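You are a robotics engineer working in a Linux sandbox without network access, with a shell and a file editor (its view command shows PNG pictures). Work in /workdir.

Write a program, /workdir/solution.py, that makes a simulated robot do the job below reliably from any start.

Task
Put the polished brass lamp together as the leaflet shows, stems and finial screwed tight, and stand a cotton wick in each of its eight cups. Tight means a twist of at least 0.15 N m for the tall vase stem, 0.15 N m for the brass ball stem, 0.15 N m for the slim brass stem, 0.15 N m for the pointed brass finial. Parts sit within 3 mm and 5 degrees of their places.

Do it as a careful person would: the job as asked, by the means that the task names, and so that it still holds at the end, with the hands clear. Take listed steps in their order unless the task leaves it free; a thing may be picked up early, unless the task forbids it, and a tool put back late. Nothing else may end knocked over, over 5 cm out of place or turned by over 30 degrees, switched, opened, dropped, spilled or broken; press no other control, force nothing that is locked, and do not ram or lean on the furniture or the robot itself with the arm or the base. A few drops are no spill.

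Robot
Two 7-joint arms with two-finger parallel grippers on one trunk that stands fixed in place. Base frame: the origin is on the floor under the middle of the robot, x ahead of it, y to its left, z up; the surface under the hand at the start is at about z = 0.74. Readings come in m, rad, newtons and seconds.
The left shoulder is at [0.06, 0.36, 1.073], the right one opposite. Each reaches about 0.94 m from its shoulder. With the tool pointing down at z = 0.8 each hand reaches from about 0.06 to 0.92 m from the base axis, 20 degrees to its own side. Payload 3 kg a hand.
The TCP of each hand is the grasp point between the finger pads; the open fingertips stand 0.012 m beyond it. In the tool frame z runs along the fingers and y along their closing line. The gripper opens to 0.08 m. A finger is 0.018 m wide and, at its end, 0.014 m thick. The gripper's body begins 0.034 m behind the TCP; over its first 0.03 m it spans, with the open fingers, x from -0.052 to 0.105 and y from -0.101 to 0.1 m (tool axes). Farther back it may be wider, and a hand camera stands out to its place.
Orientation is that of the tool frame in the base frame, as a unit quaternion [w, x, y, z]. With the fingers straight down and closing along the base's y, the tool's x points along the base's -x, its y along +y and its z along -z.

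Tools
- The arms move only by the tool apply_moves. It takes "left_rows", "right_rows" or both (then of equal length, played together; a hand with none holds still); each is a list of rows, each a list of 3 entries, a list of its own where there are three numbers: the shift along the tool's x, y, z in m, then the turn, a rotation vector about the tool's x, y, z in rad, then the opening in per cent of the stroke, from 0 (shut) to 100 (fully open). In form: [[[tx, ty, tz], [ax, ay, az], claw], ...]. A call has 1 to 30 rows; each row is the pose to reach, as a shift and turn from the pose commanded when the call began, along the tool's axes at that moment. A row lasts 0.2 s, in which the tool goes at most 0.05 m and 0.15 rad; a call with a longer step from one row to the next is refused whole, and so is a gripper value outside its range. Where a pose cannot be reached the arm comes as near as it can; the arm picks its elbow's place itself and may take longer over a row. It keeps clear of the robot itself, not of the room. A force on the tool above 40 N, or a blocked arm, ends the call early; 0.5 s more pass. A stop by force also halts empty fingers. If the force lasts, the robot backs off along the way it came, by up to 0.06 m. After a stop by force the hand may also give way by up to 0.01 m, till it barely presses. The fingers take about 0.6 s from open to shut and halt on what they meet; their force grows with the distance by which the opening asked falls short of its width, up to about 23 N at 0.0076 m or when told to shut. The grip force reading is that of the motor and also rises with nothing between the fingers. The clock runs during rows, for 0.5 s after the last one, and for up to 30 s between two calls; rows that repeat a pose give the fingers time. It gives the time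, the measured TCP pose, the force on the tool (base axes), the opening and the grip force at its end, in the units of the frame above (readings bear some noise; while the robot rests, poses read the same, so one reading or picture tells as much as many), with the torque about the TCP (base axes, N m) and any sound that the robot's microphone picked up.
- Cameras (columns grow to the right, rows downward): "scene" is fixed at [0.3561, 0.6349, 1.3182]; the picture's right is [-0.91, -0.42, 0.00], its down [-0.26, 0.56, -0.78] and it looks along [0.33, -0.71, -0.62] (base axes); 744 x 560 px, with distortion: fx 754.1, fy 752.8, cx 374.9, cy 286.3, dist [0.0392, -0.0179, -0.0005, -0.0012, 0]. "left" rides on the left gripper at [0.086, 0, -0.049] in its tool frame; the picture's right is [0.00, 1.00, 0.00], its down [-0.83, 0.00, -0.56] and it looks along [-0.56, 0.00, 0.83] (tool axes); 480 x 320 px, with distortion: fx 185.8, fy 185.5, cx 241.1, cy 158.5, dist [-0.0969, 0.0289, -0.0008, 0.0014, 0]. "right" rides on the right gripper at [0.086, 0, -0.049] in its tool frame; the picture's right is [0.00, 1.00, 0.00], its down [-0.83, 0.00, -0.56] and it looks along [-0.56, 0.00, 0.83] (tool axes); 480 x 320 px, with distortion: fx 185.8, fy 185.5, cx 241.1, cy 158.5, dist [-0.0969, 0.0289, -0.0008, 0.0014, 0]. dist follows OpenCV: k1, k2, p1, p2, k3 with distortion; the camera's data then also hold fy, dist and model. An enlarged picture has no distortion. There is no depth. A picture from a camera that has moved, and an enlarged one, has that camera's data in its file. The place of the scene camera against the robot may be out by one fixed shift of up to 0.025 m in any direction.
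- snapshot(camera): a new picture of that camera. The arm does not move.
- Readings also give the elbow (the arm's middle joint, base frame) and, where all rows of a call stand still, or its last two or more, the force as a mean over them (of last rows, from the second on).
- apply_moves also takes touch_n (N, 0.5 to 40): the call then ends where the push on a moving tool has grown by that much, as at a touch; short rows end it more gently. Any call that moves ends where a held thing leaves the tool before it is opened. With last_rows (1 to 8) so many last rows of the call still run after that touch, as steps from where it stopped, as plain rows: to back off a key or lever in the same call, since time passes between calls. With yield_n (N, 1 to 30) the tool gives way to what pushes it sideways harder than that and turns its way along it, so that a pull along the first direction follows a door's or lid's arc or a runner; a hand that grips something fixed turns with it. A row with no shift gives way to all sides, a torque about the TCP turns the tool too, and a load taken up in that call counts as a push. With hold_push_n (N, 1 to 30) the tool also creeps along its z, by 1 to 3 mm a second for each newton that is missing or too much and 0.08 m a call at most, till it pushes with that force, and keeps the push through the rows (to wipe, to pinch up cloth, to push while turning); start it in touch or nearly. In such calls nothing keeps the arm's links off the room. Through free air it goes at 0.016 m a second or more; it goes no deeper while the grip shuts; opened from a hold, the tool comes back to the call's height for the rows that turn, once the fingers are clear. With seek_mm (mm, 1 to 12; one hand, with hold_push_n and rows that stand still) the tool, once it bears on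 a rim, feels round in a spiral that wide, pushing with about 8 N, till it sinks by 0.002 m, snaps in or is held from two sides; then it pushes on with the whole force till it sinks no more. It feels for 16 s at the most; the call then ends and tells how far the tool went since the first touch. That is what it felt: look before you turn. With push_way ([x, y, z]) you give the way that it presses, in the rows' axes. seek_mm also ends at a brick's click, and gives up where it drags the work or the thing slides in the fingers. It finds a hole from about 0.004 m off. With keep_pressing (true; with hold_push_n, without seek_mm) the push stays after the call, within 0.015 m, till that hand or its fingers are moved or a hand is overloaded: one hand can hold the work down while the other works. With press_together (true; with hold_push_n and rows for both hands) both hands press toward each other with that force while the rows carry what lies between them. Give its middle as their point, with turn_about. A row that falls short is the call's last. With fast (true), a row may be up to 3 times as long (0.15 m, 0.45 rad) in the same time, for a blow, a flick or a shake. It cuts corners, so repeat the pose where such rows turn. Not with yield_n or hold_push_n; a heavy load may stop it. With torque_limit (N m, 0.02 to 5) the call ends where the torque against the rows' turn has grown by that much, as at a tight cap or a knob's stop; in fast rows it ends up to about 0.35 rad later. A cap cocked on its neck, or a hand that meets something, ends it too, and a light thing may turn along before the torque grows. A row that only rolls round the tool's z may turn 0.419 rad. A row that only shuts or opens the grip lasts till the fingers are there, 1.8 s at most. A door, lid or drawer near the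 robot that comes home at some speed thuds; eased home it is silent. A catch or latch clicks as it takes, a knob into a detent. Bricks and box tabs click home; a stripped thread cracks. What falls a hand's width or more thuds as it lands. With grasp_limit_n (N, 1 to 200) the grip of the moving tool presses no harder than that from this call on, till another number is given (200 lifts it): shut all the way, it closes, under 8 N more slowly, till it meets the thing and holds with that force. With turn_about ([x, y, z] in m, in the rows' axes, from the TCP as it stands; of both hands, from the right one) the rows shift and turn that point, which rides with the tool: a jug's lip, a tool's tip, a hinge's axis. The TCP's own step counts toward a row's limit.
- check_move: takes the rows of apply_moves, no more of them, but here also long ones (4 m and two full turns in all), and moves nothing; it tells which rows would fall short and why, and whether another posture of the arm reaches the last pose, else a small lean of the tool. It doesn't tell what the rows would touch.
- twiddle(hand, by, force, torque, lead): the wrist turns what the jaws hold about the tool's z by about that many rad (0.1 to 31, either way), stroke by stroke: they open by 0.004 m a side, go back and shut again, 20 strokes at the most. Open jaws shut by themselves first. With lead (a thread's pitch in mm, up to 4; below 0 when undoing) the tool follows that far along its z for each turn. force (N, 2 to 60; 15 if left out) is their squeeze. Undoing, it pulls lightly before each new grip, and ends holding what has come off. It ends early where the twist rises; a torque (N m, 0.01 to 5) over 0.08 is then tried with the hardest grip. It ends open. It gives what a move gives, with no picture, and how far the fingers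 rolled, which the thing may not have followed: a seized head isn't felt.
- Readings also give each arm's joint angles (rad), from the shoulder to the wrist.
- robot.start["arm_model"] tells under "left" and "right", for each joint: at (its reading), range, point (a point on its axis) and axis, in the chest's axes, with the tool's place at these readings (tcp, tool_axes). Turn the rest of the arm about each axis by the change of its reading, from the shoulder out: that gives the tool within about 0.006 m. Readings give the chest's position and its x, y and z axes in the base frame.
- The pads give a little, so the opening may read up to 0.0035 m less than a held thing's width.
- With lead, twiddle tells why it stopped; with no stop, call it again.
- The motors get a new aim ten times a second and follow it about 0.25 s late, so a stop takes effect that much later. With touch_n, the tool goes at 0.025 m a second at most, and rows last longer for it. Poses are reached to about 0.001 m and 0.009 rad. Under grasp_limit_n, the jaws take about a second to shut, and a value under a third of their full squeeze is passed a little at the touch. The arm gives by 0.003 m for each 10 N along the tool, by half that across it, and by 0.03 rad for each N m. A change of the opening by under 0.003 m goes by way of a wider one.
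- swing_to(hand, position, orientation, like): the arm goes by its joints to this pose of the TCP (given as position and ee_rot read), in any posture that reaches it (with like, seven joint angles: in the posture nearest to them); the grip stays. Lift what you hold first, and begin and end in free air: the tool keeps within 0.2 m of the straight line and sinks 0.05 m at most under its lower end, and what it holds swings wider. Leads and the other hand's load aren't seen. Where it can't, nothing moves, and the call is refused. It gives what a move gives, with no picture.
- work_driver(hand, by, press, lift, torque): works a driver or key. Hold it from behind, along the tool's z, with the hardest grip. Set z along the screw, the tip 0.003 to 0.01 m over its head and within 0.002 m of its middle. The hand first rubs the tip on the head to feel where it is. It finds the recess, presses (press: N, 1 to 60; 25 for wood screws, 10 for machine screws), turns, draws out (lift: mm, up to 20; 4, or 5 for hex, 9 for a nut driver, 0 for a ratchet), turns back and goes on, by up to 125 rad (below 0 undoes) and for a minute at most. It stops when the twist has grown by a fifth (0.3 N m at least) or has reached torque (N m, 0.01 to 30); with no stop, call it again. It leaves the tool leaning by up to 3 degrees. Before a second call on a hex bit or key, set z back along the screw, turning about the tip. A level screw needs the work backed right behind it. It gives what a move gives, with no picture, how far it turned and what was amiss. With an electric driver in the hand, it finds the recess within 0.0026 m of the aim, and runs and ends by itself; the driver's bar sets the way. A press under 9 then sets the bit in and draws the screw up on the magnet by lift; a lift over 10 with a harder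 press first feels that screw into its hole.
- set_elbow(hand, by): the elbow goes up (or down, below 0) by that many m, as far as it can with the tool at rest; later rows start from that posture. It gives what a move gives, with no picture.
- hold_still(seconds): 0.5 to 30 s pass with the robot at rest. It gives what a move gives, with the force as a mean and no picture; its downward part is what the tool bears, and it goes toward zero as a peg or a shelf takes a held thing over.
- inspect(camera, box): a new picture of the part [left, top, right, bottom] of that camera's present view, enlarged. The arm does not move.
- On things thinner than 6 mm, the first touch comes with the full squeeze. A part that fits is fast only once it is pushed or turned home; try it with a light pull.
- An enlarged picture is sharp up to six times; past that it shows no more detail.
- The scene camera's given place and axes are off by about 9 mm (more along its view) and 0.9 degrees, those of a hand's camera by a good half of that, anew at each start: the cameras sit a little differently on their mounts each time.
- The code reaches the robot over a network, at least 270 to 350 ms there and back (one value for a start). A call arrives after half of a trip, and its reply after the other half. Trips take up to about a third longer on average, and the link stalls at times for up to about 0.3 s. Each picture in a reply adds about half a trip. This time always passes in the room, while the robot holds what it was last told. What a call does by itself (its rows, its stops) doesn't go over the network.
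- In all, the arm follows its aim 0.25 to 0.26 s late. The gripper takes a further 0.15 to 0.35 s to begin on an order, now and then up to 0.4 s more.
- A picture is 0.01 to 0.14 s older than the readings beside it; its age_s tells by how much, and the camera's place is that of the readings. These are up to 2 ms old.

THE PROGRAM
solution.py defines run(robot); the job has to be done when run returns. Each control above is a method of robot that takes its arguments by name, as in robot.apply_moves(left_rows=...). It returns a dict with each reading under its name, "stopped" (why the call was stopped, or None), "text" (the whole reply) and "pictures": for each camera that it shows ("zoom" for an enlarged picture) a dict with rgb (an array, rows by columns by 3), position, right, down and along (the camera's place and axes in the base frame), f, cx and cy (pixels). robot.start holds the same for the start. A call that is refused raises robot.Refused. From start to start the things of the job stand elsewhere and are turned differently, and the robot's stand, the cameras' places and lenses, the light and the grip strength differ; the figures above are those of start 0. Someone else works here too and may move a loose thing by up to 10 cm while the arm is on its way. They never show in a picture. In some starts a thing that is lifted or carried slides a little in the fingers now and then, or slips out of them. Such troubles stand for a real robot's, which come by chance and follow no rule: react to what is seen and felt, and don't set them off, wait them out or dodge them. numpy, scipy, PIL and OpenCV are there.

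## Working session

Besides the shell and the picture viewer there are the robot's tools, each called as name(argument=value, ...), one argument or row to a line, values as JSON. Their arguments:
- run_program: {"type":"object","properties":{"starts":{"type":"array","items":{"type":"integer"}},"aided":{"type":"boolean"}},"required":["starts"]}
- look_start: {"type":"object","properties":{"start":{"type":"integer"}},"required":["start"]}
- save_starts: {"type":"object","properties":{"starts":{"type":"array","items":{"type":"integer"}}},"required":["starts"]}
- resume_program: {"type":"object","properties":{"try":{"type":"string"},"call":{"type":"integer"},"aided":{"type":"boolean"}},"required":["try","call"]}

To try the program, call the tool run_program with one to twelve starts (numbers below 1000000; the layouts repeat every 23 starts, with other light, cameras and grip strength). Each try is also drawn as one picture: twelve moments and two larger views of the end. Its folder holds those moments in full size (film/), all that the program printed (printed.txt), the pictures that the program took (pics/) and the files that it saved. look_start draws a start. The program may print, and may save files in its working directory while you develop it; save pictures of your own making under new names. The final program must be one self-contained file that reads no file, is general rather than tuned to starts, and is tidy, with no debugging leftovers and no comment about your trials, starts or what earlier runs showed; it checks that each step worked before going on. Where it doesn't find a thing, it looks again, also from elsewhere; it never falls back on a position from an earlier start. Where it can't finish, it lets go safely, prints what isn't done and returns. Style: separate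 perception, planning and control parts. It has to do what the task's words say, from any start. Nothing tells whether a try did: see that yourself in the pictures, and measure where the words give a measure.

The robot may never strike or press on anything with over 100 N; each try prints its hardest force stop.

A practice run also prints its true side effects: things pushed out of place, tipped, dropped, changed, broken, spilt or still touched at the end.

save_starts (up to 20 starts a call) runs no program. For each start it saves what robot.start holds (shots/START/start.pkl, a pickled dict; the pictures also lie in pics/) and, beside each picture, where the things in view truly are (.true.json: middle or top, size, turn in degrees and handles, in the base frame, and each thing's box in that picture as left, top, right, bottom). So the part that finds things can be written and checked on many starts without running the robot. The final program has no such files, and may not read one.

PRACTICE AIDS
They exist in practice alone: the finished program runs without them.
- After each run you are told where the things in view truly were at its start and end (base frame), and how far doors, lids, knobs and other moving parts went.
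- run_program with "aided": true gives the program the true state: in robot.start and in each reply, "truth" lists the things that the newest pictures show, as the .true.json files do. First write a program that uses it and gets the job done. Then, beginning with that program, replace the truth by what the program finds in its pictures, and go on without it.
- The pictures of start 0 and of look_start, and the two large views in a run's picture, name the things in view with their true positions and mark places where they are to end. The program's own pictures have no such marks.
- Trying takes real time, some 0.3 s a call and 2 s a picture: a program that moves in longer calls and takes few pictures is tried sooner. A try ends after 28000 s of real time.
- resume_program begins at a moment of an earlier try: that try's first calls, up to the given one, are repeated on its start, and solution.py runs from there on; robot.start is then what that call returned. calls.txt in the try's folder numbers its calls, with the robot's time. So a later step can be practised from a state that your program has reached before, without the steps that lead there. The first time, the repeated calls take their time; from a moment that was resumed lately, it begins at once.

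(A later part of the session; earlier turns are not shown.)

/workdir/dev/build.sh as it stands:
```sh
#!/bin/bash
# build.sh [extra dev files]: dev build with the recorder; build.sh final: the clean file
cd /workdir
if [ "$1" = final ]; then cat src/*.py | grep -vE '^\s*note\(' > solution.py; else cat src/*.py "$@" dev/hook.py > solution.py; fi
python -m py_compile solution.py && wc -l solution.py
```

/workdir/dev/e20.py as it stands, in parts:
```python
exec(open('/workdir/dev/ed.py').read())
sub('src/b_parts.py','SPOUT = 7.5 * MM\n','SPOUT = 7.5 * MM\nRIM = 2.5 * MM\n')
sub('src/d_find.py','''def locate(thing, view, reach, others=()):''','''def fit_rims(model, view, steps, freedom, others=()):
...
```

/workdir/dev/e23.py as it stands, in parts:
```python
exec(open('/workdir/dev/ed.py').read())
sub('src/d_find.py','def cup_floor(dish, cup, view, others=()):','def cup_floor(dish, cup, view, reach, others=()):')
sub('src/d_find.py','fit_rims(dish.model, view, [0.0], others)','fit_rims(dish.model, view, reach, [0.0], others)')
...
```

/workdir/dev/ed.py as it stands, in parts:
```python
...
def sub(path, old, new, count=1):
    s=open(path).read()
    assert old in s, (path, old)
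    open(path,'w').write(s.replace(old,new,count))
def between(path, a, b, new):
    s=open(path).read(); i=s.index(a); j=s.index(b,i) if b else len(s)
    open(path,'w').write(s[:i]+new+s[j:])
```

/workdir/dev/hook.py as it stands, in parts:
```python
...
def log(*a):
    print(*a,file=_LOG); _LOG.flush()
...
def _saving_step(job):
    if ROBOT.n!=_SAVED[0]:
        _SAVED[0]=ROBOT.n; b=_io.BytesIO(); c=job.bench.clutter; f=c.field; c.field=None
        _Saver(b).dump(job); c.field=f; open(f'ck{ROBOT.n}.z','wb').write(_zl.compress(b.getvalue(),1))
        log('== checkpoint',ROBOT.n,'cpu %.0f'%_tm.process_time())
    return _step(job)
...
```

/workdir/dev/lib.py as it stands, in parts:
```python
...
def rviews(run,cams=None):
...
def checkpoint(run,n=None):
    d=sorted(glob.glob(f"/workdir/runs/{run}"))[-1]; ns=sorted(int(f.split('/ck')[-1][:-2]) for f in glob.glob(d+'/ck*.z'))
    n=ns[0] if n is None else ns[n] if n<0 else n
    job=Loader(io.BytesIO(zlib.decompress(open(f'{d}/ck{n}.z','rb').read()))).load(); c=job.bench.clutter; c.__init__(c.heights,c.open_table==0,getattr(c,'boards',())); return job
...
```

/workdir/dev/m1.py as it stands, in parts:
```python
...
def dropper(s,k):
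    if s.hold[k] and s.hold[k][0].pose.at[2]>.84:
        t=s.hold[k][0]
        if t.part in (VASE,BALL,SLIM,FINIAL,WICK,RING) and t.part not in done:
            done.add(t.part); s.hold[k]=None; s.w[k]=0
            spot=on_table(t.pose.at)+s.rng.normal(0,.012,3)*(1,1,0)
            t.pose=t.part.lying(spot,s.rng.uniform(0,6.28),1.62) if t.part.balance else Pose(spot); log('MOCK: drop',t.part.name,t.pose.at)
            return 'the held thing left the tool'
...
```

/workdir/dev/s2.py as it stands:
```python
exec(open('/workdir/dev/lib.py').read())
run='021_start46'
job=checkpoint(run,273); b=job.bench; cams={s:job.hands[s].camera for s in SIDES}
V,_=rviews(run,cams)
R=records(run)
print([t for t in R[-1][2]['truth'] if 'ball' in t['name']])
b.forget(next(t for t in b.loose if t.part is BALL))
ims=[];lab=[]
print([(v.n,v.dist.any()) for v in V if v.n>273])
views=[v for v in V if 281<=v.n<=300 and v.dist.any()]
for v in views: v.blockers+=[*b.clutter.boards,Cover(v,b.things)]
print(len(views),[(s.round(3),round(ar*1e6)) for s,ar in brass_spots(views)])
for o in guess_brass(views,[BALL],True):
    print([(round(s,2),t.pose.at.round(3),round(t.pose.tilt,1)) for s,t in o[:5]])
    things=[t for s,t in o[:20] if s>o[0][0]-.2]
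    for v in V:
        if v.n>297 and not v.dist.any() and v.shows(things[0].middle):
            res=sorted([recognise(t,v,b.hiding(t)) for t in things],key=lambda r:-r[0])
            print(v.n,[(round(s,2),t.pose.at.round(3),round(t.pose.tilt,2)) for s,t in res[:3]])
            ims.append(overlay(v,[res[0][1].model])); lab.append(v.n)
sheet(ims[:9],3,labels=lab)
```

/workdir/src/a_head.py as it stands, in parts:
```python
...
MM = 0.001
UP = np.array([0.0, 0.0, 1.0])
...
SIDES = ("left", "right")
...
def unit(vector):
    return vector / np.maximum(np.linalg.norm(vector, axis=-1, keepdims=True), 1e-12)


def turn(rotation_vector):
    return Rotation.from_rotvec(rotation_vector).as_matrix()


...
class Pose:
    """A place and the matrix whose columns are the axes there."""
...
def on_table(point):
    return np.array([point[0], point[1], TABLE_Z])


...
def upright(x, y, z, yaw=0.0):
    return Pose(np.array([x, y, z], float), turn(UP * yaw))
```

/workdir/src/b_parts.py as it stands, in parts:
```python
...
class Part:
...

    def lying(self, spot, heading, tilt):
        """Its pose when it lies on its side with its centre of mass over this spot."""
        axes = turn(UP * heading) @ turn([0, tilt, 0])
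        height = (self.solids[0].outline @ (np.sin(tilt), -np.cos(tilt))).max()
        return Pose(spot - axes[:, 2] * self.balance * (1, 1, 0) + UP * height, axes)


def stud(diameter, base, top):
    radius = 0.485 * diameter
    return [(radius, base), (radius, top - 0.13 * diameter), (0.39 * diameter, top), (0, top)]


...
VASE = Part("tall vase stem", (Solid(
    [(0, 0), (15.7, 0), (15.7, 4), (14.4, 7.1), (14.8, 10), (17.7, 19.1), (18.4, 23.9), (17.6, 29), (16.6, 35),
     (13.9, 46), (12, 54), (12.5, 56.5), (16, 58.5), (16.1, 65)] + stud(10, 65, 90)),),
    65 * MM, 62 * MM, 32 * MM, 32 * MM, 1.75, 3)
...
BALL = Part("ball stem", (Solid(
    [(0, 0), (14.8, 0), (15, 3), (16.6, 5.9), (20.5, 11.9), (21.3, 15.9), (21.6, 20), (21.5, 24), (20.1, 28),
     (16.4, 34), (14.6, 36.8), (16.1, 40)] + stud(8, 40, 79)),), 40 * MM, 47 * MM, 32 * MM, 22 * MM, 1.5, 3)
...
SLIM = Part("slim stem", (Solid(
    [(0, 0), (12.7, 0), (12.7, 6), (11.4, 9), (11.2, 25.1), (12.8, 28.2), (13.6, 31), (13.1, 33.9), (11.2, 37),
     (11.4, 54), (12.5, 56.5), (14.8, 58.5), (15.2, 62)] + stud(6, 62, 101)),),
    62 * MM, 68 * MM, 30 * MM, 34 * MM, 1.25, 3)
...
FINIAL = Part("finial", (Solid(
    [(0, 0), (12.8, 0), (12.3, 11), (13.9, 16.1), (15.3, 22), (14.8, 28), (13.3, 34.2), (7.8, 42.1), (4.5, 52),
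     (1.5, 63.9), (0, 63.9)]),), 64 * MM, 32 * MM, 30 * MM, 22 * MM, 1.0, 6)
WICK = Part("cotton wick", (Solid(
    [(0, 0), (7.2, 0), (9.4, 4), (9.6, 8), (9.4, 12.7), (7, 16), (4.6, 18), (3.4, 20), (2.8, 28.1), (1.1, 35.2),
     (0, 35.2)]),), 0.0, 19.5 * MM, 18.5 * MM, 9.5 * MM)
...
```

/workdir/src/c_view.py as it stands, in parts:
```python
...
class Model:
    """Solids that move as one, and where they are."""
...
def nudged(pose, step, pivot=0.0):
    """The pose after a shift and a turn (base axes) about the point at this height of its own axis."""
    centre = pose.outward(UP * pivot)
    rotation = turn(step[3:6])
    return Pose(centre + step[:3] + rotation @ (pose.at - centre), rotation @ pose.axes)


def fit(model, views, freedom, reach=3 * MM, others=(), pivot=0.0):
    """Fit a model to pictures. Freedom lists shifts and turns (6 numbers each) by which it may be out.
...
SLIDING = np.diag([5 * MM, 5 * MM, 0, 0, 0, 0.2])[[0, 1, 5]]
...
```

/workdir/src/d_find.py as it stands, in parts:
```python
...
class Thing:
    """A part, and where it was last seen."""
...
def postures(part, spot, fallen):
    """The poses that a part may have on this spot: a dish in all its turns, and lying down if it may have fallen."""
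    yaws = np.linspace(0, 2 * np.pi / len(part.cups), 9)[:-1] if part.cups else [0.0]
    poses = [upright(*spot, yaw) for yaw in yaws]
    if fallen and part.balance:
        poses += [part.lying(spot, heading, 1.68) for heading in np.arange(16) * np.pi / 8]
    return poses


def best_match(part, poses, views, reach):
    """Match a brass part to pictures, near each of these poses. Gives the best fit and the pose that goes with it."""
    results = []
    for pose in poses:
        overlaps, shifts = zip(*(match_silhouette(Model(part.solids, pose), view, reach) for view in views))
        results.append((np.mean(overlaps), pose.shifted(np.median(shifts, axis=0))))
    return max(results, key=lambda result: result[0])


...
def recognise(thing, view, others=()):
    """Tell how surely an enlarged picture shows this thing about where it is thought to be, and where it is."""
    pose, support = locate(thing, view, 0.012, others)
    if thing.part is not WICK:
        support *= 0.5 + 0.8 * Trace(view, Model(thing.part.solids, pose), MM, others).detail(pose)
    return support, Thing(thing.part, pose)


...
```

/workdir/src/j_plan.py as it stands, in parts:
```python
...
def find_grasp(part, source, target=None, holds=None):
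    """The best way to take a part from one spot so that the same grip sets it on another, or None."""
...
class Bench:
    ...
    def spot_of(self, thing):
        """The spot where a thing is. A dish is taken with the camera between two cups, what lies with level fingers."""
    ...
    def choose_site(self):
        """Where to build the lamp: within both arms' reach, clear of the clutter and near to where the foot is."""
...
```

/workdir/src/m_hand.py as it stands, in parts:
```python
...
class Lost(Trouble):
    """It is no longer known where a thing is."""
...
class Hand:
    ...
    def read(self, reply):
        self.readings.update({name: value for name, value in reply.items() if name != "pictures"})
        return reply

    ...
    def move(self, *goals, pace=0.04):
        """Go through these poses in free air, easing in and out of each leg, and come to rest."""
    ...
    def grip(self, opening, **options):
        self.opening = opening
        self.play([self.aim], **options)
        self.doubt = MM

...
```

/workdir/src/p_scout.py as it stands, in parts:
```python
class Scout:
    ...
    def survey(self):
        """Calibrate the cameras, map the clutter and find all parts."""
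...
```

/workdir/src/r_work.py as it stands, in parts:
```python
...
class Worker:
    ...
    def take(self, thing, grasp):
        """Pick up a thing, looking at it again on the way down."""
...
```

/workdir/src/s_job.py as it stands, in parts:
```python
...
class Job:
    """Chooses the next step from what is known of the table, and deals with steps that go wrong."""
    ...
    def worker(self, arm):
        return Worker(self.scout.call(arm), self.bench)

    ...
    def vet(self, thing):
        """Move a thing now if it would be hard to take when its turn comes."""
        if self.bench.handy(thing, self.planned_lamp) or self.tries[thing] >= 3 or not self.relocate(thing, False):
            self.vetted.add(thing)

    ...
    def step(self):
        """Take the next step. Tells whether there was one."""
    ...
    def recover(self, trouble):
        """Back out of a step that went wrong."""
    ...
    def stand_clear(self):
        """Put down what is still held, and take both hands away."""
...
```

```bash
cd /workdir && cat > dev/e1.py <<'EOF'
exec(open('/workdir/dev/ed.py').read())
between('src/b_parts.py','    def lying(self','\n\ndef stud(','''    def lying(self, spot, heading):
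        """Its pose when it lies on its side, with its centre of mass over this spot and as low as it can get."""
        tilts = np.arange(1.3, 2.1, 0.01)
        heights = (self.solids[0].outline @ (np.sin(tilts), -np.cos(tilts))).max(0)
        best = (heights + self.balance * np.cos(tilts)).argmin()
        axes = turn(UP * heading) @ turn([0, tilts[best], 0])
        return Pose(spot - axes[:, 2] * self.balance * (1, 1, 0) + UP * heights[best], axes)
''')
sub('src/d_find.py','part.lying(spot, heading, 1.68)','part.lying(spot, heading)')
sub('src/d_find.py','''    results = []
    for start in starts:
        pose, support = fit(Model(part.solids, start), [view], SLIDING, 2.5 * MM, others, part.balance)
''','''    rocking = [np.r_[0, 0, 0, 0.15 * np.cross(UP, thing.pose.axes[:, 2])]] * int(thing.fallen)
    results = []
    for start in starts:
        pose, support = fit(Model(part.solids, start), [view], [*SLIDING, *rocking], 2.5 * MM, others, part.balance)
''')
EOF
python dev/e1.py; sed -n '/def lying/,/^def stud/p' src/b_parts.py; sed -i 's/t.part.lying(spot,s.rng.uniform(0,6.28),1.62)/t.part.lying(spot,s.rng.uniform(0,6.28))/' dev/m1.py; python dev/s2.py | tail -n +4 | sed 's/np.float64//g' | cut -c1-200; cat > dev/s4.py <<'EOF'
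exec(open('/workdir/dev/lib.py').read())
print([(p.name,round(np.degrees(p.lying(np.zeros(3),0).tilt))) for p in (VASE,BALL,SLIM,FINIAL,WICK)])
job=checkpoint('021_start46',273); b=job.bench; cams={s:job.hands[s].camera for s in SIDES}
V,_=rviews('021_start46',cams)
for v in V:
  if v.n in (305,364,422):
    t=Thing(BALL,BALL.lying(np.array([.405,-.123,.74]),1.17))
    for d in (-.45,-.3,-.15,0,.15,.3):
        p=nudged(t.pose,np.r_[0,0,0,d*unit(np.cross(UP,t.pose.axes[:,2]))],BALL.balance)
        s,r=recognise(Thing(BALL,p),v); print(v.n,d,round(s,2),r.middle,round(np.degrees(r.pose.tilt)))
EOF
python dev/s4.py
```

```text
    def lying(self, spot, heading):
        """Its pose when it lies on its side, with its centre of mass over this spot and as low as it can get."""
        tilts = np.arange(1.3, 2.1, 0.01)
        heights = (self.solids[0].outline @ (np.sin(tilts), -np.cos(tilts))).max(0)
        best = (heights + self.balance * np.cos(tilts)).argmin()
        axes = turn(UP * heading) @ turn([0, tilts[best], 0])
        return Pose(spot - axes[:, 2] * self.balance * (1, 1, 0) + UP * heights[best], axes)


def stud(diameter, base, top):
[((0.8), array([ 0.405, -0.124,  0.74 ]), (0.0)), ((0.79), array([ 0.399, -0.143,  0.768]), (1.9)), ((0.72), array([ 0.405, -0.105,  0.768]), (1.9)), ((0.71), array([ 0.39 , -0.138,  0.768]), (1.9)), 
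305 [((0.85), array([ 0.396, -0.14 ,  0.768]), (1.9)), ((0.85), array([ 0.396, -0.14 ,  0.768]), (1.9)), ((0.43), array([ 0.411, -0.105,  0.77 ]), (2.0))]
364 [((0.75), array([ 0.396, -0.14 ,  0.768]), (1.9)), ((0.75), array([ 0.396, -0.14 ,  0.768]), (1.9)), ((0.39), array([ 0.413, -0.106,  0.769]), (1.95))]
422 [((0.42), array([ 0.396, -0.14 ,  0.768]), (1.91)), ((0.41), array([ 0.396, -0.14 ,  0.768]), (1.91)), ((0.3), array([ 0.414, -0.106,  0.765]), (1.75))]
[((0.57), array([0.858, 0.663, 0.768]), (1.9)), ((0.54), array([0.843, 0.669, 0.768]), (1.9)), ((0.54), array([0.847, 0.665, 0.768]), (1.9)), ((0.53), array([0.838, 0.676, 0.768]), (1.9)), ((0.53), ar
300 [((0.24), array([0.855, 0.669, 0.768]), (1.89)), ((0.24), array([0.855, 0.669, 0.768]), (1.89)), ((0.22), array([0.842, 0.657, 0.768]), (1.89))]
361 [((0.17), array([0.864, 0.717, 0.768]), (1.9)), ((0.17), array([0.867, 0.656, 0.768]), (1.89)), ((0.12), array([0.843, 0.71 , 0.768]), (1.91))]
419 [((0.16), array([0.864, 0.712, 0.768]), (1.88)), ((0.16), array([0.864, 0.712, 0.768]), (1.89)), ((0.15), array([0.865, 0.654, 0.768]), (1.9))]
[((0.45), array([0.903, 0.506, 0.768]), (1.9)), ((0.45), array([0.908, 0.501, 0.768]), (1.9)), ((0.45), array([0.895, 0.513, 0.768]), (1.9)), ((0.44), array([0.932, 0.512, 0.768]), (1.9)), ((0.44), ar
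302 [((0.24), array([0.907, 0.509, 0.77 ]), (1.97)), ((0.23), array([0.875, 0.559, 0.769]), (1.94)), ((0.23), array([0.934, 0.519, 0.769]), (1.93))]
[('tall vase stem', 93), ('ball stem', 108), ('slim stem', 88), ('finial', 84), ('cotton wick', 92)]
305 -0.45 0.42 [ 0.4117 -0.1057  0.7645] 79
305 -0.3 0.43 [ 0.4123 -0.1054  0.7628] 84
305 -0.15 0.85 [ 0.4132 -0.1071  0.7554] 109
305 0 0.85 [ 0.4132 -0.1071  0.7554] 109
305 0.15 0.71 [ 0.4131 -0.108   0.7538] 115
305 0.3 0.61 [ 0.413  -0.109   0.7523] 120
364 -0.45 0.44 [ 0.413  -0.1065  0.7652] 76
364 -0.3 0.41 [ 0.4128 -0.107   0.7632] 83
364 -0.15 0.77 [ 0.413  -0.1071  0.7555] 109
364 0 0.75 [ 0.4129 -0.1071  0.7554] 109
364 0.15 0.73 [ 0.4129 -0.1071  0.7553] 109
364 0.3 0.6 [ 0.4119 -0.1094  0.7517] 122
422 -0.45 0.36 [ 0.4141 -0.1062  0.7635] 82
422 -0.3 0.33 [ 0.415  -0.1052  0.7608] 91
422 -0.15 0.43 [ 0.4141 -0.1061  0.7564] 106
422 0 0.42 [ 0.4134 -0.1072  0.7553] 109
422 0.15 0.44 [ 0.4137 -0.1063  0.7541] 114
422 0.3 0.46 [ 0.4116 -0.1099  0.7512] 125
```

```bash
cd /workdir && echo "
RESUME='/workdir/runs/021_start46/ck273.z'" > dev/x20.py && dev/build.sh dev/x20.py
```

```text
2930 solution.py
```

resume_program(
  try="021_start46",
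  call=273,
  aided=true,
)

```text
start 46: the program ran to its end; ended at 756 s after 18 calls; force stops 0; side effects: none; picture: runs/022_start46/film.png
truly, at the start (base frame, m): brass lamp foot middle [0.703, -0.046, 0.778], turned 88.0 degrees; brass bell collar middle [0.826, -0.012, 0.75], turned -114.0 degrees; flat brass ring middle [0.486, -0.163, 0.747], turned 147.0 degrees; five-cup oil dish middle [0.764, 0.134, 0.754], turned -99.0 degrees; three-cup oil dish middle [0.543, 0.207, 0.754], turned -91.0 degrees; cotton wick middle [0.504, -0.076, 0.757], turned -7.0 degrees; cotton wick middle [0.573, 0.017, 0.757], turned -133.0 degrees; cotton wick middle [0.826, -0.106, 0.757], turned 127.0 degrees; cotton wick middle [0.609, -0.21, 0.757], turned -118.0 degrees; cotton wick middle [0.775, -0.411, 0.757], turned 78.0 degrees; cotton wick middle [0.648, -0.169, 0.757], turned -34.0 degrees; cotton wick middle [0.512, -0.423, 0.757], turned 128.0 degrees; cotton wick middle [0.688, -0.219, 0.757], turned -98.0 degrees; tall vase stem middle [0.598, 0.082, 0.785], turned 120.0 degrees; brass ball stem middle [0.444, -0.051, 0.779], turned -139.0 degrees; slim brass stem middle [0.544, 0.308, 0.79], turned 11.0 degrees
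truly, at the end (base frame, m): brass lamp foot middle [0.671, 0.002, 0.778], turned 84.0 degrees; brass bell collar middle [0.671, 0.001, 0.795], turned -95.0 degrees; flat brass ring middle [0.486, -0.163, 0.747], turned 147.0 degrees; five-cup oil dish middle [0.764, 0.134, 0.754], turned -99.0 degrees; three-cup oil dish middle [0.543, 0.207, 0.754], turned -91.0 degrees; cotton wick middle [0.504, -0.076, 0.757], turned -7.0 degrees; cotton wick middle [0.56, 0.149, 0.75], turned 78.0 degrees; cotton wick middle [0.56, -0.191, 0.757], turned 58.0 degrees; cotton wick middle [0.609, -0.21, 0.757], turned -118.0 degrees; cotton wick middle [0.775, -0.411, 0.757], turned 78.0 degrees; cotton wick middle [0.648, -0.169, 0.757], turned -34.0 degrees; cotton wick middle [0.512, -0.423, 0.757], turned 128.0 degrees; cotton wick middle [0.688, -0.219, 0.757], turned -98.0 degrees; tall vase stem middle [0.671, 0.002, 0.85], turned 108.0 degrees; brass ball stem middle [0.447, 0.048, 0.756], turned 169.0 degrees; slim brass stem middle [0.544, 0.308, 0.79], turned 11.0 degrees
CRASH rt(lamp.next_part)
    ~~~~~~~~~~~~~^^^^^^^^^^^^^^^^
  File "solution.py", line 2687, in add_part
    raise Hopeless(f"the {part.name} was not found")
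<run_path>.Hopeless: the ball stem was not found
```

```bash
cd /workdir && ls dev; for f in dev/x*.py; do echo "=== $f"; head -40 $f | cut -c1-200; done; grep -l "SHIFT.* 1\.[0-9]* \| -1\.[0-9]* " runs/*/log.txt | head -20
```

```text
base0.py
build.sh
chk.py
d1.py
d10.py
d11.py
d2.py
d3.py
d4.py
d5.py
d6.py
d7.py
d8.py
d9.py
e1.py
e2.py
e20.py
e21.py
e22.py
e23.py
e3.py
e4.py
ed.py
geo.py
hook.py
hull.py
hull2.py
lib.py
m1.py
mkb.py
mkh.py
mock.py
q1.py
q10.py
q2.py
q3.py
q4.py
q5.py
q6.py
q7.py
q8.py
q9.py
r1.py
refine.py
s1.py
s2.py
s3.py
s4.py
sheet.py
sum.sh
t1.py
t10.py
t11.py
t12.py
t13.py
t14.py
t15.py
t16.py
t17.py
t18.py
t2.py
t3.py
t4.py
t5.py
t6.py
t7.py
t8.py
t9.py
tr.py
v1.py
v2.py
w1.py
w2.py
x1.py
x2.py
x20.py
x3.py
x4.py
x5.py
=== dev/x1.py
def run(robot):
    rd=dict(robot.start); H={s:Hand(robot,s,rd) for s in SIDES}
    V=[]
    for s,h in H.items():
        sg=h.arm.sign
        for x,y,yaw in((.60,.36,0),(.45,.36,0),(.45,.16,0)):
            h.move(Pose(np.array([x,y*sg,1.08]),hand_axes(yaw))); robot.tag='survey'; V.append(h.look())
        h.move(Pose(np.array([.4,.4*sg,1.08]),hand_axes(0)))
    th,_=find_brass(V,BRASS_PARTS,0.74)
    T={t.part:t for t in th}
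    N={'collar':COLLAR,'ring':RING}
    for t in robot.start['truth']:
        for k,p in N.items():
            if k in t['name']: T[p]=Thing(p,upright(*t['centre'][:2],0.74))
    W=[Thing(WICK,upright(*t['centre'][:2],0.74)) for t in robot.start['truth'] if 'wick' in t['name'] and t['centre'][0]<0.62 and t['centre'][1]>-.1][:3]
    for s,h in H.items():
        sg=h.arm.sign
        for t in list(T.values())+W:
            if (t.pose.at[1]>0)!=(sg>0) or t.pose.at[0]>0.8: continue
            robot.tag='geo '+t.part.name; c=t.pose.at
            log('THING',t.part.name,c)
            def at(d,z,yaw,pitch):
                R=hand_axes(yaw,pitch); eye=c+turn(UP*yaw)@np.array([-d,0,z])
                return Pose(eye-R@np.array([0.086,0,-0.049]),R)
            k=1.25 if t.part.radius>.05 else 1
            far=c[1]<-.2
            for pose in (at(.02,.24,0,0),at(.12,.19,.9*sg,0),at(.17,.175,-1.3 if far else -.9*sg,0),at(.20,.18,0,0),at(.23,.14,0 if c[0]>.6 or far else -1.0*sg,.5)):
                try: h.move(pose)
                except Stopped as e: log('STOP',e)
                h.zoom_on(t.model,0.018)
        h.move(h.aim.shifted(UP*(1.05-h.aim.at[2])))
        h.move(Pose(np.array([.4,.4*sg,1.08]),hand_axes(0)))
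    robot.tag='foot'
    h=H['right']; c=T[FOOT].pose.at
    for t in robot.start['truth']:
        if 'foot' in t['name']: c=np.array(t['centre'][:2]+[.74])
    R=hand_axes(0); h.move(Pose(c+UP*.25,R),Pose(c+UP*.09,R)); h.feel(Pose(c+UP*.051,R),5); h.grip(0); h.look()
    h.move(Pose(c+UP*.165,R)); h.look(); robot.hold_still(seconds=1)
    d=np.array(GOAL+[.74]); h.move(Pose(d+UP*.165,R@turn(UP*.8)),Pose(d+UP*.065,R@turn(UP*.8))); h.feel(Pose(d+UP*.045,R@turn(UP*.8)),8); h.look(); h.grip(.08); h.move(h.aim.shifted(UP*.2)); h.look()
GOAL=[.36,-.06]
=== dev/x2.py
def run(robot):
    rd=dict(robot.start); H={s:Hand(robot,s,rd) for s in SIDES}; L,Rr=H['left'],H['right']
    T={t['name']:np.array(t['centre'][:2]+[.74]) for t in robot.start['truth']}
    D=hand_axes(0); h=L
    h.move(Pose(np.array([.64,.13,1.0]),D),Pose(np.array([.64,.13,.77]),D)); h.grip(0.02)
    for i in range(2):
        h.feel(Pose(np.array([.64,.13,.745]),D),2,2*MM); h.note(robot.hold_still(seconds=1)); log('TABLE',h.pose.at,h.reading('ft_force')); h.move(Pose(np.array([.64,.13,.762]),D))
    h.grip(.08); h.move(Pose(np.array([.64,.13,1.0]),D),Pose(np.array([.42,.40,1.05]),D))
    c=T['tall vase stem']; h=Rr; R=hand_axes(.5)
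    h.move(Pose(c+UP*.25,R))
    for x,y in [(-.05,0),(-.042,0),(-.035,0),(-.028,0),(-.02,0),(-.035,.07),(-.035,-.07),(.035,.07),(.028,0),(.036,0),(.05,0),(.07,0),(.09,0),(.105,0),(.09,.022),(.09,-.03),(.05,.025)]:
        p=c-R@np.array([x,y,0]); h.move(Pose(p+UP*.125,R),Pose(p+UP*.068,R))
        t=h.feel(Pose(p+UP*.016,R),1.5,3*MM); q=h.pose.inward(c+UP*.09)
        log('PROBE',x,y,t,(q*1000).round(1)); h.move(Pose(p+UP*.125,R))
    h.move(Pose(np.array([.45,-.12,1.0]),D))
    for yaw,at,pitch in ((-1.57,[.43,.2,1.02],.85),(-1.57,[.40,.2,1.17],.85)):
        L.move(Pose(np.array(at),hand_axes(yaw,pitch)))
        for ry in (0,1.57,3.0,0): h.move(Pose(np.array([.45,-.12,1.0]),hand_axes(ry))); L.look(); log('ARM',rd['right_joint angles'],rd['right_elbow'])
=== dev/x20.py

RESUME='/workdir/runs/021_start46/ck273.z'
=== dev/x3.py
def run(robot):
    rd=dict(robot.start); H={s:Hand(robot,s,rd) for s in SIDES}
    bench=Bench(Clutter()); sc=Scout(H,bench)
    _ex=sc.examine
    def ex(g,st):
        r=_ex(g,st)
        for o in r: log('EXAM',o[0][1].pose.at.round(3),[(t.part.name[:6],round(s,2)) for s,t in o])
        return r
    sc.examine=ex
    sc.survey()
    for t in bench.loose+bench.lamp.parts: log('FOUND',t.part.name,t.pose.at.round(4))
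    print(len(bench.loose))
=== dev/x4.py

# dev: measure the torque at which the fingers slip on a tightened part
_screw=Worker.screw
def _tq(hand,n=6):
    return np.mean([hand.read(hand.robot.hold_still(seconds=0.5))[hand.side+'_ft_torque'][2] for _ in range(n)])
def _measuring_screw(self,grasp):
    _screw(self,grasp)
    import os
    if int(os.getcwd().split('start')[-1]) not in (0,7,12,14): return
    hand,top=self.hand,self.bench.lamp.parts[-1]
    heights={SLIM:(0.066,0.068,0.070),FINIAL:(0.028,0.030,0.032),VASE:(0.062,),BALL:(0.047,)}[top.part]
    hand.entry=hand.aim
    axes=hand_axes(hand.arm.yaw_and_lean(grasp.pose)[0])
    for h in heights[::-1]:
        p=Pose(top.pose.outward(UP*h),axes)
        hand.feel(p,6,2.5*MM)
        z=_tq(hand)
        hand.grip(0,grasp_limit_n=200); g=hand.reading('grip_force'); w=hand.width
        out=[]
        for k in range(2):
            a=hand.aim
            hand.play([a@Pose(np.zeros(3),turn(UP*0.06*i)) for i in range(1,6)])
            out.append(round(z-_tq(hand,5),3))
        hand.grip(grasp.hold.gap)
        hand.play([hand.aim@Pose(np.zeros(3),turn(-UP*0.1*i)) for i in range(1,7)])
        log('SLIP',top.part.name,h,'grip',g,w,out)
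    hand.withdraw()
Worker.screw=_measuring_screw
=== dev/x5.py

def run(robot):
    job=Job(robot); hand=job.hands['left']; arm=hand.arm
    for pitch,yaw in((-1.2,-220),(-1.2,-225),(-1.2,-228),(-1.2,-230),(-1.05,-225),(-1.05,-230),(.85,-45),(.85,-50)):
        h=next(h for h in usual_holds(SLIM) if h.pitch==pitch); p=upright(.9333,.3645,.74,np.radians(yaw))@h.before.inverse()
        mid=Pose(np.array([.7153,.3942,1.06]),p.axes)
        poses=arm.between(hand.aim,mid,np.arange(1,13)/12)+[p.shifted(UP*.25),p.shifted(UP*.11),p.shifted(UP*.05),p]
        rows=[]
        for q in poses:
            s=hand.aim.inverse()@q; rows.append([s.at.tolist(),Rotation.from_matrix(s.axes).as_rotvec().tolist(),100])
        print(pitch,yaw,arm.ease([p]).round(4),robot.check_move(left_rows=rows)['text'][:250].replace('\n',' | '))
runs/015_start11/log.txt
runs/015_start5/log.txt
runs/015_start8/log.txt
runs/015_start9/log.txt
runs/016_start0/log.txt
runs/016_start12/log.txt
runs/016_start14/log.txt
runs/016_start15/log.txt
runs/016_start17/log.txt
runs/016_start18/log.txt
runs/016_start19/log.txt
runs/016_start7/log.txt
runs/018_start0/log.txt
runs/018_start1/log.txt
runs/018_start11/log.txt
runs/018_start12/log.txt
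runs/018_start15/log.txt
runs/018_start18/log.txt
runs/018_start3/log.txt
runs/018_start7/log.txt
```

```bash
cd /workdir && cat > dev/x21.py <<'EOF'


# dev: drop parts on purpose, to practise finding them and standing them up
def _settle(job):
    for _ in range(8):
        try:
            while job.lost or any(h.load for h in job.hands.values()) or [t for t in job.bench.loose if t.fallen and t not in job.vetted]:
                if job.lost or any(h.load for h in job.hands.values()): job.step()
                else:
                    job.bench_mark=1; _saving_only(job)
                    job.vet(next(t for t in job.bench.loose if t.fallen and t not in job.vetted))
            return
        except Hopeless: raise
        except (Trouble, job.robot.Refused) as t: job.recover(t)
def _saving_only(job):
    global _step
    keep=_step; _step=lambda j:0; _saving_step(job); _step=keep
def run(robot):
    import os
    rng=np.random.default_rng(int(os.getcwd().split('start')[-1]))
    job=Job(robot); job.scout.survey(); b=job.bench; job.choose_site(); job.destination=None; out=[]
    for k in rng.permutation(len(DROPS)):
        part=DROPS[k]
        opts=[(g.cost+rng.uniform(0,.5),t,g) for t in b.loose if t.part is part and not t.fallen for g in [find_grasp(part,b.spot_of(t))] if g and abs(g.hold.pitch)<.5]
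        if not opts: continue
        _,thing,grasp=min(opts,key=lambda o:o[0]); w=job.worker(grasp.arm); hand=w.hand
        try:
            w.take(thing,grasp)
            a=rng.uniform(0,6.28); R=turn(np.array([np.cos(a),np.sin(a),0])*rng.uniform(*TILT))
            hand.move(Pose(hand.aim.at,R@hand.aim.axes))
            hand.load=None; thing.pose=upright(*on_table(thing.middle),thing.pose.yaw); hand.grip(.08)
            log('DROP',part.name,thing.pose.at)
            job.recover(Lost(thing,'%d dev drop'%k))
        except Trouble as t: job.recover(t)
        n=robot.n
        try: _settle(job)
        except Hopeless as t: log('HOPELESS',t)
        bad=[(t['name'],t['centre'],t['tilt']) for t in robot.truth if t['name'] in _NAMES and t['tilt']>8]
        log('AFTER',part.name,'calls',robot.n-n,'missing',[p.name for p in b.missing],'fallen',[t.part.name for t in b.loose if t.fallen],'truth',bad)
        out.append((part.name[:4],len(b.missing),sum(t.fallen for t in b.loose),len(bad)))
        job.tries.clear()
    job.stand_clear(); print(out)
_NAMES=('brass lamp foot','brass bell collar','flat brass ring','five-cup oil dish','three-cup oil dish','cotton wick','tall vase stem','brass ball stem','slim brass stem','pointed brass finial')
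DROPS=[BALL,VASE,SLIM,FINIAL,WICK]; TILT=(.3,.6)
EOF
dev/build.sh dev/x21.py
```

```text
2972 solution.py
```

run_program(
  starts=[2,5,8],
  aided=true,
)

```text
start 2: the program ran to its end; ended at 621 s after 258 calls; force stops 0; side effects: none; picture: runs/023_start2/film.png
truly, at the start (base frame, m): brass lamp foot middle [0.824, -0.047, 0.778], turned -83.0 degrees; brass bell collar middle [0.602, 0.007, 0.75], turned 98.0 degrees; flat brass ring middle [0.512, -0.224, 0.747], turned 105.0 degrees; five-cup oil dish middle [0.812, 0.12, 0.754], turned -90.0 degrees; three-cup oil dish middle [0.631, 0.234, 0.754], turned -88.0 degrees; cotton wick middle [0.637, -0.176, 0.757], turned -145.0 degrees; cotton wick middle [0.664, -0.288, 0.757], turned -102.0 degrees; cotton wick middle [0.81, -0.233, 0.761], turned -38.0 degrees; cotton wick middle [0.565, -0.402, 0.757], turned 39.0 degrees; cotton wick middle [0.598, -0.255, 0.757], turned -57.0 degrees; cotton wick middle [0.641, -0.051, 0.757], turned 171.0 degrees; cotton wick middle [0.495, -0.41, 0.757], turned -29.0 degrees; cotton wick middle [0.723, -0.356, 0.757], turned 145.0 degrees; tall vase stem middle [0.668, -0.366, 0.785], turned -161.0 degrees; brass ball stem middle [0.694, -0.231, 0.779], turned -177.0 degrees; slim brass stem middle [0.666, 0.118, 0.79], turned 178.0 degrees
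truly, at the end (base frame, m): brass lamp foot middle [0.824, -0.047, 0.778], turned -83.0 degrees; brass bell collar middle [0.602, 0.007, 0.75], turned 98.0 degrees; flat brass ring middle [0.512, -0.224, 0.747], turned 105.0 degrees; five-cup oil dish middle [0.812, 0.12, 0.754], turned -90.0 degrees; three-cup oil dish middle [0.631, 0.234, 0.754], turned -88.0 degrees; cotton wick middle [0.637, -0.176, 0.757], turned -145.0 degrees; cotton wick middle [0.664, -0.288, 0.757], turned -102.0 degrees; cotton wick middle [0.81, -0.233, 0.761], turned -38.0 degrees; cotton wick middle [0.551, -0.421, 0.757], turned 68.0 degrees; cotton wick middle [0.626, -0.278, 0.749], turned -130.0 degrees; cotton wick middle [0.641, -0.051, 0.757], turned 171.0 degrees; cotton wick middle [0.495, -0.41, 0.757], turned -29.0 degrees; cotton wick middle [0.723, -0.356, 0.757], turned 145.0 degrees; tall vase stem middle [0.559, -0.29, 0.785], turned 32.0 degrees; brass ball stem middle [0.751, -0.022, 0.756], turned 168.0 degrees; slim brass stem middle [0.654, 0.129, 0.79], turned -157.0 degrees
[('slim', 0, np.int64(0), 0), ('cott', 0, np.int64(1), 1), ('ball', 0, np.int64(2), 2), ('tall', 0, np.int64(2), 2)]

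start 5: the program ran to its end; ended at 996 s after 411 calls; force stops 0; side effects: none; picture: runs/023_start5/film.png
truly, at the start (base frame, m): brass lamp foot middle [0.594, 0.021, 0.778], turned 158.0 degrees; brass bell collar middle [0.728, 0.064, 0.75], turned 1.0 degrees; flat brass ring middle [0.411, -0.026, 0.747], turned 27.0 degrees; five-cup oil dish middle [0.649, 0.288, 0.754], turned -93.0 degrees; three-cup oil dish middle [0.434, 0.2, 0.754], turned -79.0 degrees; cotton wick middle [0.424, -0.106, 0.757], turned 179.0 degrees; cotton wick middle [0.614, -0.154, 0.757], turned 118.0 degrees; cotton wick middle [0.741, -0.328, 0.761], turned 157.0 degrees; cotton wick middle [0.817, -0.292, 0.757], turned 117.0 degrees; cotton wick middle [0.566, -0.243, 0.757], turned 150.0 degrees; cotton wick middle [0.667, -0.102, 0.757], turned -86.0 degrees; cotton wick middle [0.5, -0.18, 0.757], turned 123.0 degrees; cotton wick middle [0.55, -0.097, 0.757], turned -101.0 degrees; tall vase stem middle [0.756, -0.025, 0.785], turned -26.0 degrees; brass ball stem middle [0.376, -0.159, 0.779], turned 166.0 degrees; slim brass stem middle [0.808, 0.28, 0.79], turned -15.0 degrees
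truly, at the end (base frame, m): brass lamp foot middle [0.594, 0.021, 0.778], turned 158.0 degrees; brass bell collar middle [0.728, 0.064, 0.75], turned 1.0 degrees; flat brass ring middle [0.412, -0.027, 0.747], turned 29.0 degrees; five-cup oil dish middle [0.649, 0.288, 0.754], turned -93.0 degrees; three-cup oil dish middle [0.434, 0.2, 0.754], turned -79.0 degrees; cotton wick middle [0.413, -0.072, 0.75], turned 172.0 degrees; cotton wick middle [0.614, -0.154, 0.757], turned 118.0 degrees; cotton wick middle [0.741, -0.336, 0.761], turned 156.0 degrees; cotton wick middle [0.817, -0.292, 0.757], turned 117.0 degrees; cotton wick middle [0.551, -0.199, 0.757], turned -68.0 degrees; cotton wick middle [0.667, -0.097, 0.757], turned -85.0 degrees; cotton wick middle [0.5, -0.18, 0.757], turned 123.0 degrees; cotton wick middle [0.55, -0.097, 0.757], turned -101.0 degrees; tall vase stem middle [0.618, -0.354, 0.757], turned 109.0 degrees; brass ball stem middle [0.505, -0.107, 0.756], turned -15.0 degrees; slim brass stem middle [0.752, 0.268, 0.755], turned -48.0 degrees
[('cott', 0, np.int64(0), 0), ('fini', 0, np.int64(0), 0), ('tall', 0, np.int64(1), 1), ('slim', 0, np.int64(2), 2), ('ball', 0, np.int64(3), 4)]

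start 8: the program ran to its end; ended at 1410 s after 593 calls; force stops 0; side effects: puttu strainer was pushed out of place; picture: runs/023_start8/film.png
truly, at the start (base frame, m): brass lamp foot middle [0.645, -0.042, 0.778], turned 92.0 degrees; brass bell collar middle [0.519, 0.152, 0.75], turned 132.0 degrees; flat brass ring middle [0.463, -0.138, 0.747], turned -160.0 degrees; five-cup oil dish middle [0.763, 0.298, 0.754], turned 93.0 degrees; three-cup oil dish middle [0.551, 0.352, 0.754], turned -35.0 degrees; cotton wick middle [0.749, 0.016, 0.757], turned 7.0 degrees; cotton wick middle [0.799, -0.239, 0.757], turned -97.0 degrees; cotton wick middle [0.518, -0.06, 0.757], turned 15.0 degrees; cotton wick middle [0.597, -0.223, 0.757], turned -5.0 degrees; cotton wick middle [0.626, -0.303, 0.757], turned -33.0 degrees; cotton wick middle [0.789, -0.016, 0.757], turned 39.0 degrees; cotton wick middle [0.691, -0.407, 0.757], turned 82.0 degrees; cotton wick middle [0.622, -0.187, 0.757], turned -175.0 degrees; tall vase stem middle [0.393, -0.039, 0.785], turned 147.0 degrees; brass ball stem middle [0.518, -0.343, 0.779], turned 77.0 degrees; slim brass stem middle [0.388, 0.179, 0.79], turned -75.0 degrees
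truly, at the end (base frame, m): brass lamp foot middle [0.645, -0.042, 0.778], turned 92.0 degrees; brass bell collar middle [0.518, 0.154, 0.75], turned 129.0 degrees; flat brass ring middle [0.463, -0.138, 0.747], turned -160.0 degrees; five-cup oil dish middle [0.763, 0.298, 0.754], turned 93.0 degrees; three-cup oil dish middle [0.551, 0.352, 0.754], turned -35.0 degrees; cotton wick middle [0.749, 0.016, 0.757], turned 7.0 degrees; cotton wick middle [0.799, -0.239, 0.757], turned -97.0 degrees; cotton wick middle [0.421, -0.051, 0.757], turned 27.0 degrees; cotton wick middle [0.597, -0.223, 0.757], turned -5.0 degrees; cotton wick middle [0.626, -0.303, 0.757], turned -33.0 degrees; cotton wick middle [0.789, -0.016, 0.757], turned 39.0 degrees; cotton wick middle [0.691, -0.407, 0.757], turned 82.0 degrees; cotton wick middle [0.622, -0.187, 0.757], turned -175.0 degrees; tall vase stem middle [0.448, -0.247, 0.785], turned -3.0 degrees; brass ball stem middle [0.511, -0.427, 0.77], turned 129.0 degrees; slim brass stem middle [0.39, 0.178, 0.79], turned 96.0 degrees
[('fini', 0, np.int64(1), 0), ('ball', 0, np.int64(2), 1), ('tall', 0, np.int64(2), 1), ('slim', 0, np.int64(2), 1), ('cott', 0, np.int64(2), 1)]
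```

```bash
cd /workdir; for s in 2 5 8; do echo "=== $s"; grep -E "^(DROP|AFTER|HOPELESS|> TROUBLE|> SHIFT|== check|Trace)" runs/023_start$s/log.txt | cut -c1-260; done
```

```text
=== 2
DROP slim stem [0.66255288 0.12459944 0.74      ]
> TROUBLE Lost the slim stem 2 dev drop
== checkpoint 130 cpu 92
AFTER slim stem calls 4 missing [] fallen [] truth []
DROP cotton wick [ 0.59720438 -0.25695969  0.74      ]
> TROUBLE Lost the cotton wick 4 dev drop
== checkpoint 148 cpu 94
== checkpoint 172 cpu 100
AFTER cotton wick calls 24 missing [] fallen ['cotton wick'] truth [('cotton wick', [0.626, -0.278, 0.749], 90)]
DROP ball stem [ 0.69284294 -0.22775706  0.74      ]
> TROUBLE Lost the ball stem 0 dev drop
== checkpoint 183 cpu 116
== checkpoint 207 cpu 125
AFTER ball stem calls 24 missing [] fallen ['cotton wick', 'ball stem'] truth [('cotton wick', [0.626, -0.278, 0.749], 90), ('brass ball stem', [0.751, -0.022, 0.756], 108)]
DROP tall vase stem [ 0.66036177 -0.36243447  0.74      ]
> TROUBLE Lost the tall vase stem 1 dev drop
== checkpoint 218 cpu 130
== checkpoint 240 cpu 134
> SHIFT tall_vase_stem[ 595.2 -332.8  759.5] right -1.25 0.0355 2.088 [ 560. -290.  740.]
AFTER tall vase stem calls 39 missing [] fallen ['cotton wick', 'ball stem'] truth [('cotton wick', [0.626, -0.278, 0.749], 90), ('brass ball stem', [0.751, -0.022, 0.756], 108)]
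=== 5
DROP cotton wick [ 0.56692154 -0.24448621  0.74      ]
> TROUBLE Lost the cotton wick 4 dev drop
== checkpoint 127 cpu 88
== checkpoint 150 cpu 93
> SHIFT cotton_wick[ 582.4 -249.5  749.6] right -1.25 0.0075 2.73 [ 580. -250.  740.]
> TROUBLE Lost the cotton wick is not where it was
== checkpoint 155 cpu 98
== checkpoint 177 cpu 104
> SHIFT cotton_wick[ 535.8 -178.6  749.6] right -1.25 0.019 3.376 [ 550. -200.  740.]
AFTER cotton wick calls 69 missing [] fallen [] truth []
DROP finial [0.44356664 0.08013844 0.74      ]
> TROUBLE Lost the finial 3 dev drop
== checkpoint 209 cpu 113
== checkpoint 238 cpu 124
> SHIFT finial[342.6  29.7 753.1] right -1.1 0.0305 1.759 [400.  80. 740.]
AFTER finial calls 46 missing [] fallen [] truth []
DROP tall vase stem [ 0.75511261 -0.02786216  0.74      ]
> TROUBLE Lost the tall vase stem 1 dev drop
== checkpoint 266 cpu 129
== checkpoint 291 cpu 134
> SHIFT tall_vase_stem[ 752.7 -143.   760.7] right -1.1 0.0355 2.207 [ 610. -220.  740.]
> TROUBLE Lost the tall vase stem is not where it was
== checkpoint 308 cpu 139
== checkpoint 332 cpu 149
AFTER tall vase stem calls 66 missing [] fallen ['tall vase stem'] truth [('tall vase stem', [0.618, -0.354, 0.757], 94)]
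DROP slim stem [0.80371503 0.28716606 0.74      ]
> TROUBLE Lost the slim stem 2 dev drop
== checkpoint 344 cpu 155
== checkpoint 366 cpu 159
AFTER slim stem calls 22 missing [] fallen ['tall vase stem', 'slim stem'] truth [('tall vase stem', [0.618, -0.354, 0.757], 94), ('slim brass stem', [0.752, 0.268, 0.755], 88)]
DROP ball stem [ 0.37605849 -0.15764329  0.74      ]
> TROUBLE Lost the ball stem 0 dev drop
== checkpoint 377 cpu 164
== checkpoint 410 cpu 177
AFTER ball stem calls 33 missing [] fallen ['tall vase stem', 'slim stem', 'ball stem'] truth [('cotton wick', [0.413, -0.072, 0.75], 90), ('tall vase stem', [0.618, -0.354, 0.757], 94), ('brass ball stem', [0.505, -0.107, 0.756], 108), ('slim brass stem', [0.
=== 8
DROP finial [0.56614905 0.06547091 0.74      ]
> TROUBLE Lost the finial 3 dev drop
== checkpoint 172 cpu 95
== checkpoint 200 cpu 102
> SHIFT finial[610.9  80.3 753.3] right -1.4 0.0305 3.188 [590. 170. 740.]
> TROUBLE Shifted the finial is off the place that was planned for
== checkpoint 203 cpu 105
AFTER finial calls 31 missing [] fallen ['finial'] truth []
DROP ball stem [ 0.51730909 -0.34387477  0.74      ]
> TROUBLE Lost the ball stem 0 dev drop
== checkpoint 214 cpu 271
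== checkpoint 348 cpu 304
AFTER ball stem calls 134 missing [] fallen ['finial', 'ball stem'] truth [('brass ball stem', [0.511, -0.427, 0.77], 64)]
DROP tall vase stem [ 0.39297483 -0.04534348  0.74      ]
> TROUBLE Lost the tall vase stem 1 dev drop
== checkpoint 360 cpu 310
== checkpoint 394 cpu 325
> SHIFT tall_vase_stem[337.7 -74.5 758.5] left 0.8 0.0355 1.935 [400. -70. 740.]
> TROUBLE Lost the tall vase stem has slipped out of the fingers
== checkpoint 406 cpu 331
== checkpoint 444 cpu 345
> SHIFT tall_vase_stem[ 435.2 -246.7  761.1] right -1.25 0.0355 1.454 [ 440. -250.  740.]
AFTER tall vase stem calls 101 missing [] fallen ['finial', 'ball stem'] truth [('brass ball stem', [0.511, -0.427, 0.77], 64)]
DROP slim stem [0.38177962 0.18063153 0.74      ]
> TROUBLE Lost the slim stem 2 dev drop
== checkpoint 475 cpu 351
== checkpoint 510 cpu 359
> SHIFT slim_stem[379.3 181.6 752.9] left -1.25 0.027 1.754 [390. 180. 740.]
AFTER slim stem calls 55 missing [] fallen ['finial', 'ball stem'] truth [('brass ball stem', [0.511, -0.427, 0.77], 64)]
DROP cotton wick [ 0.51259918 -0.05821769  0.74      ]
> TROUBLE Lost the cotton wick 4 dev drop
== checkpoint 542 cpu 367
== checkpoint 573 cpu 374
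> SHIFT cotton_wick[499.7 -48.6 749.5] left -1.1 0.0075 2.523 [420. -50. 740.]
AFTER cotton wick calls 49 missing [] fallen ['finial', 'ball stem'] truth [('brass ball stem', [0.511, -0.427, 0.77], 64)]
```

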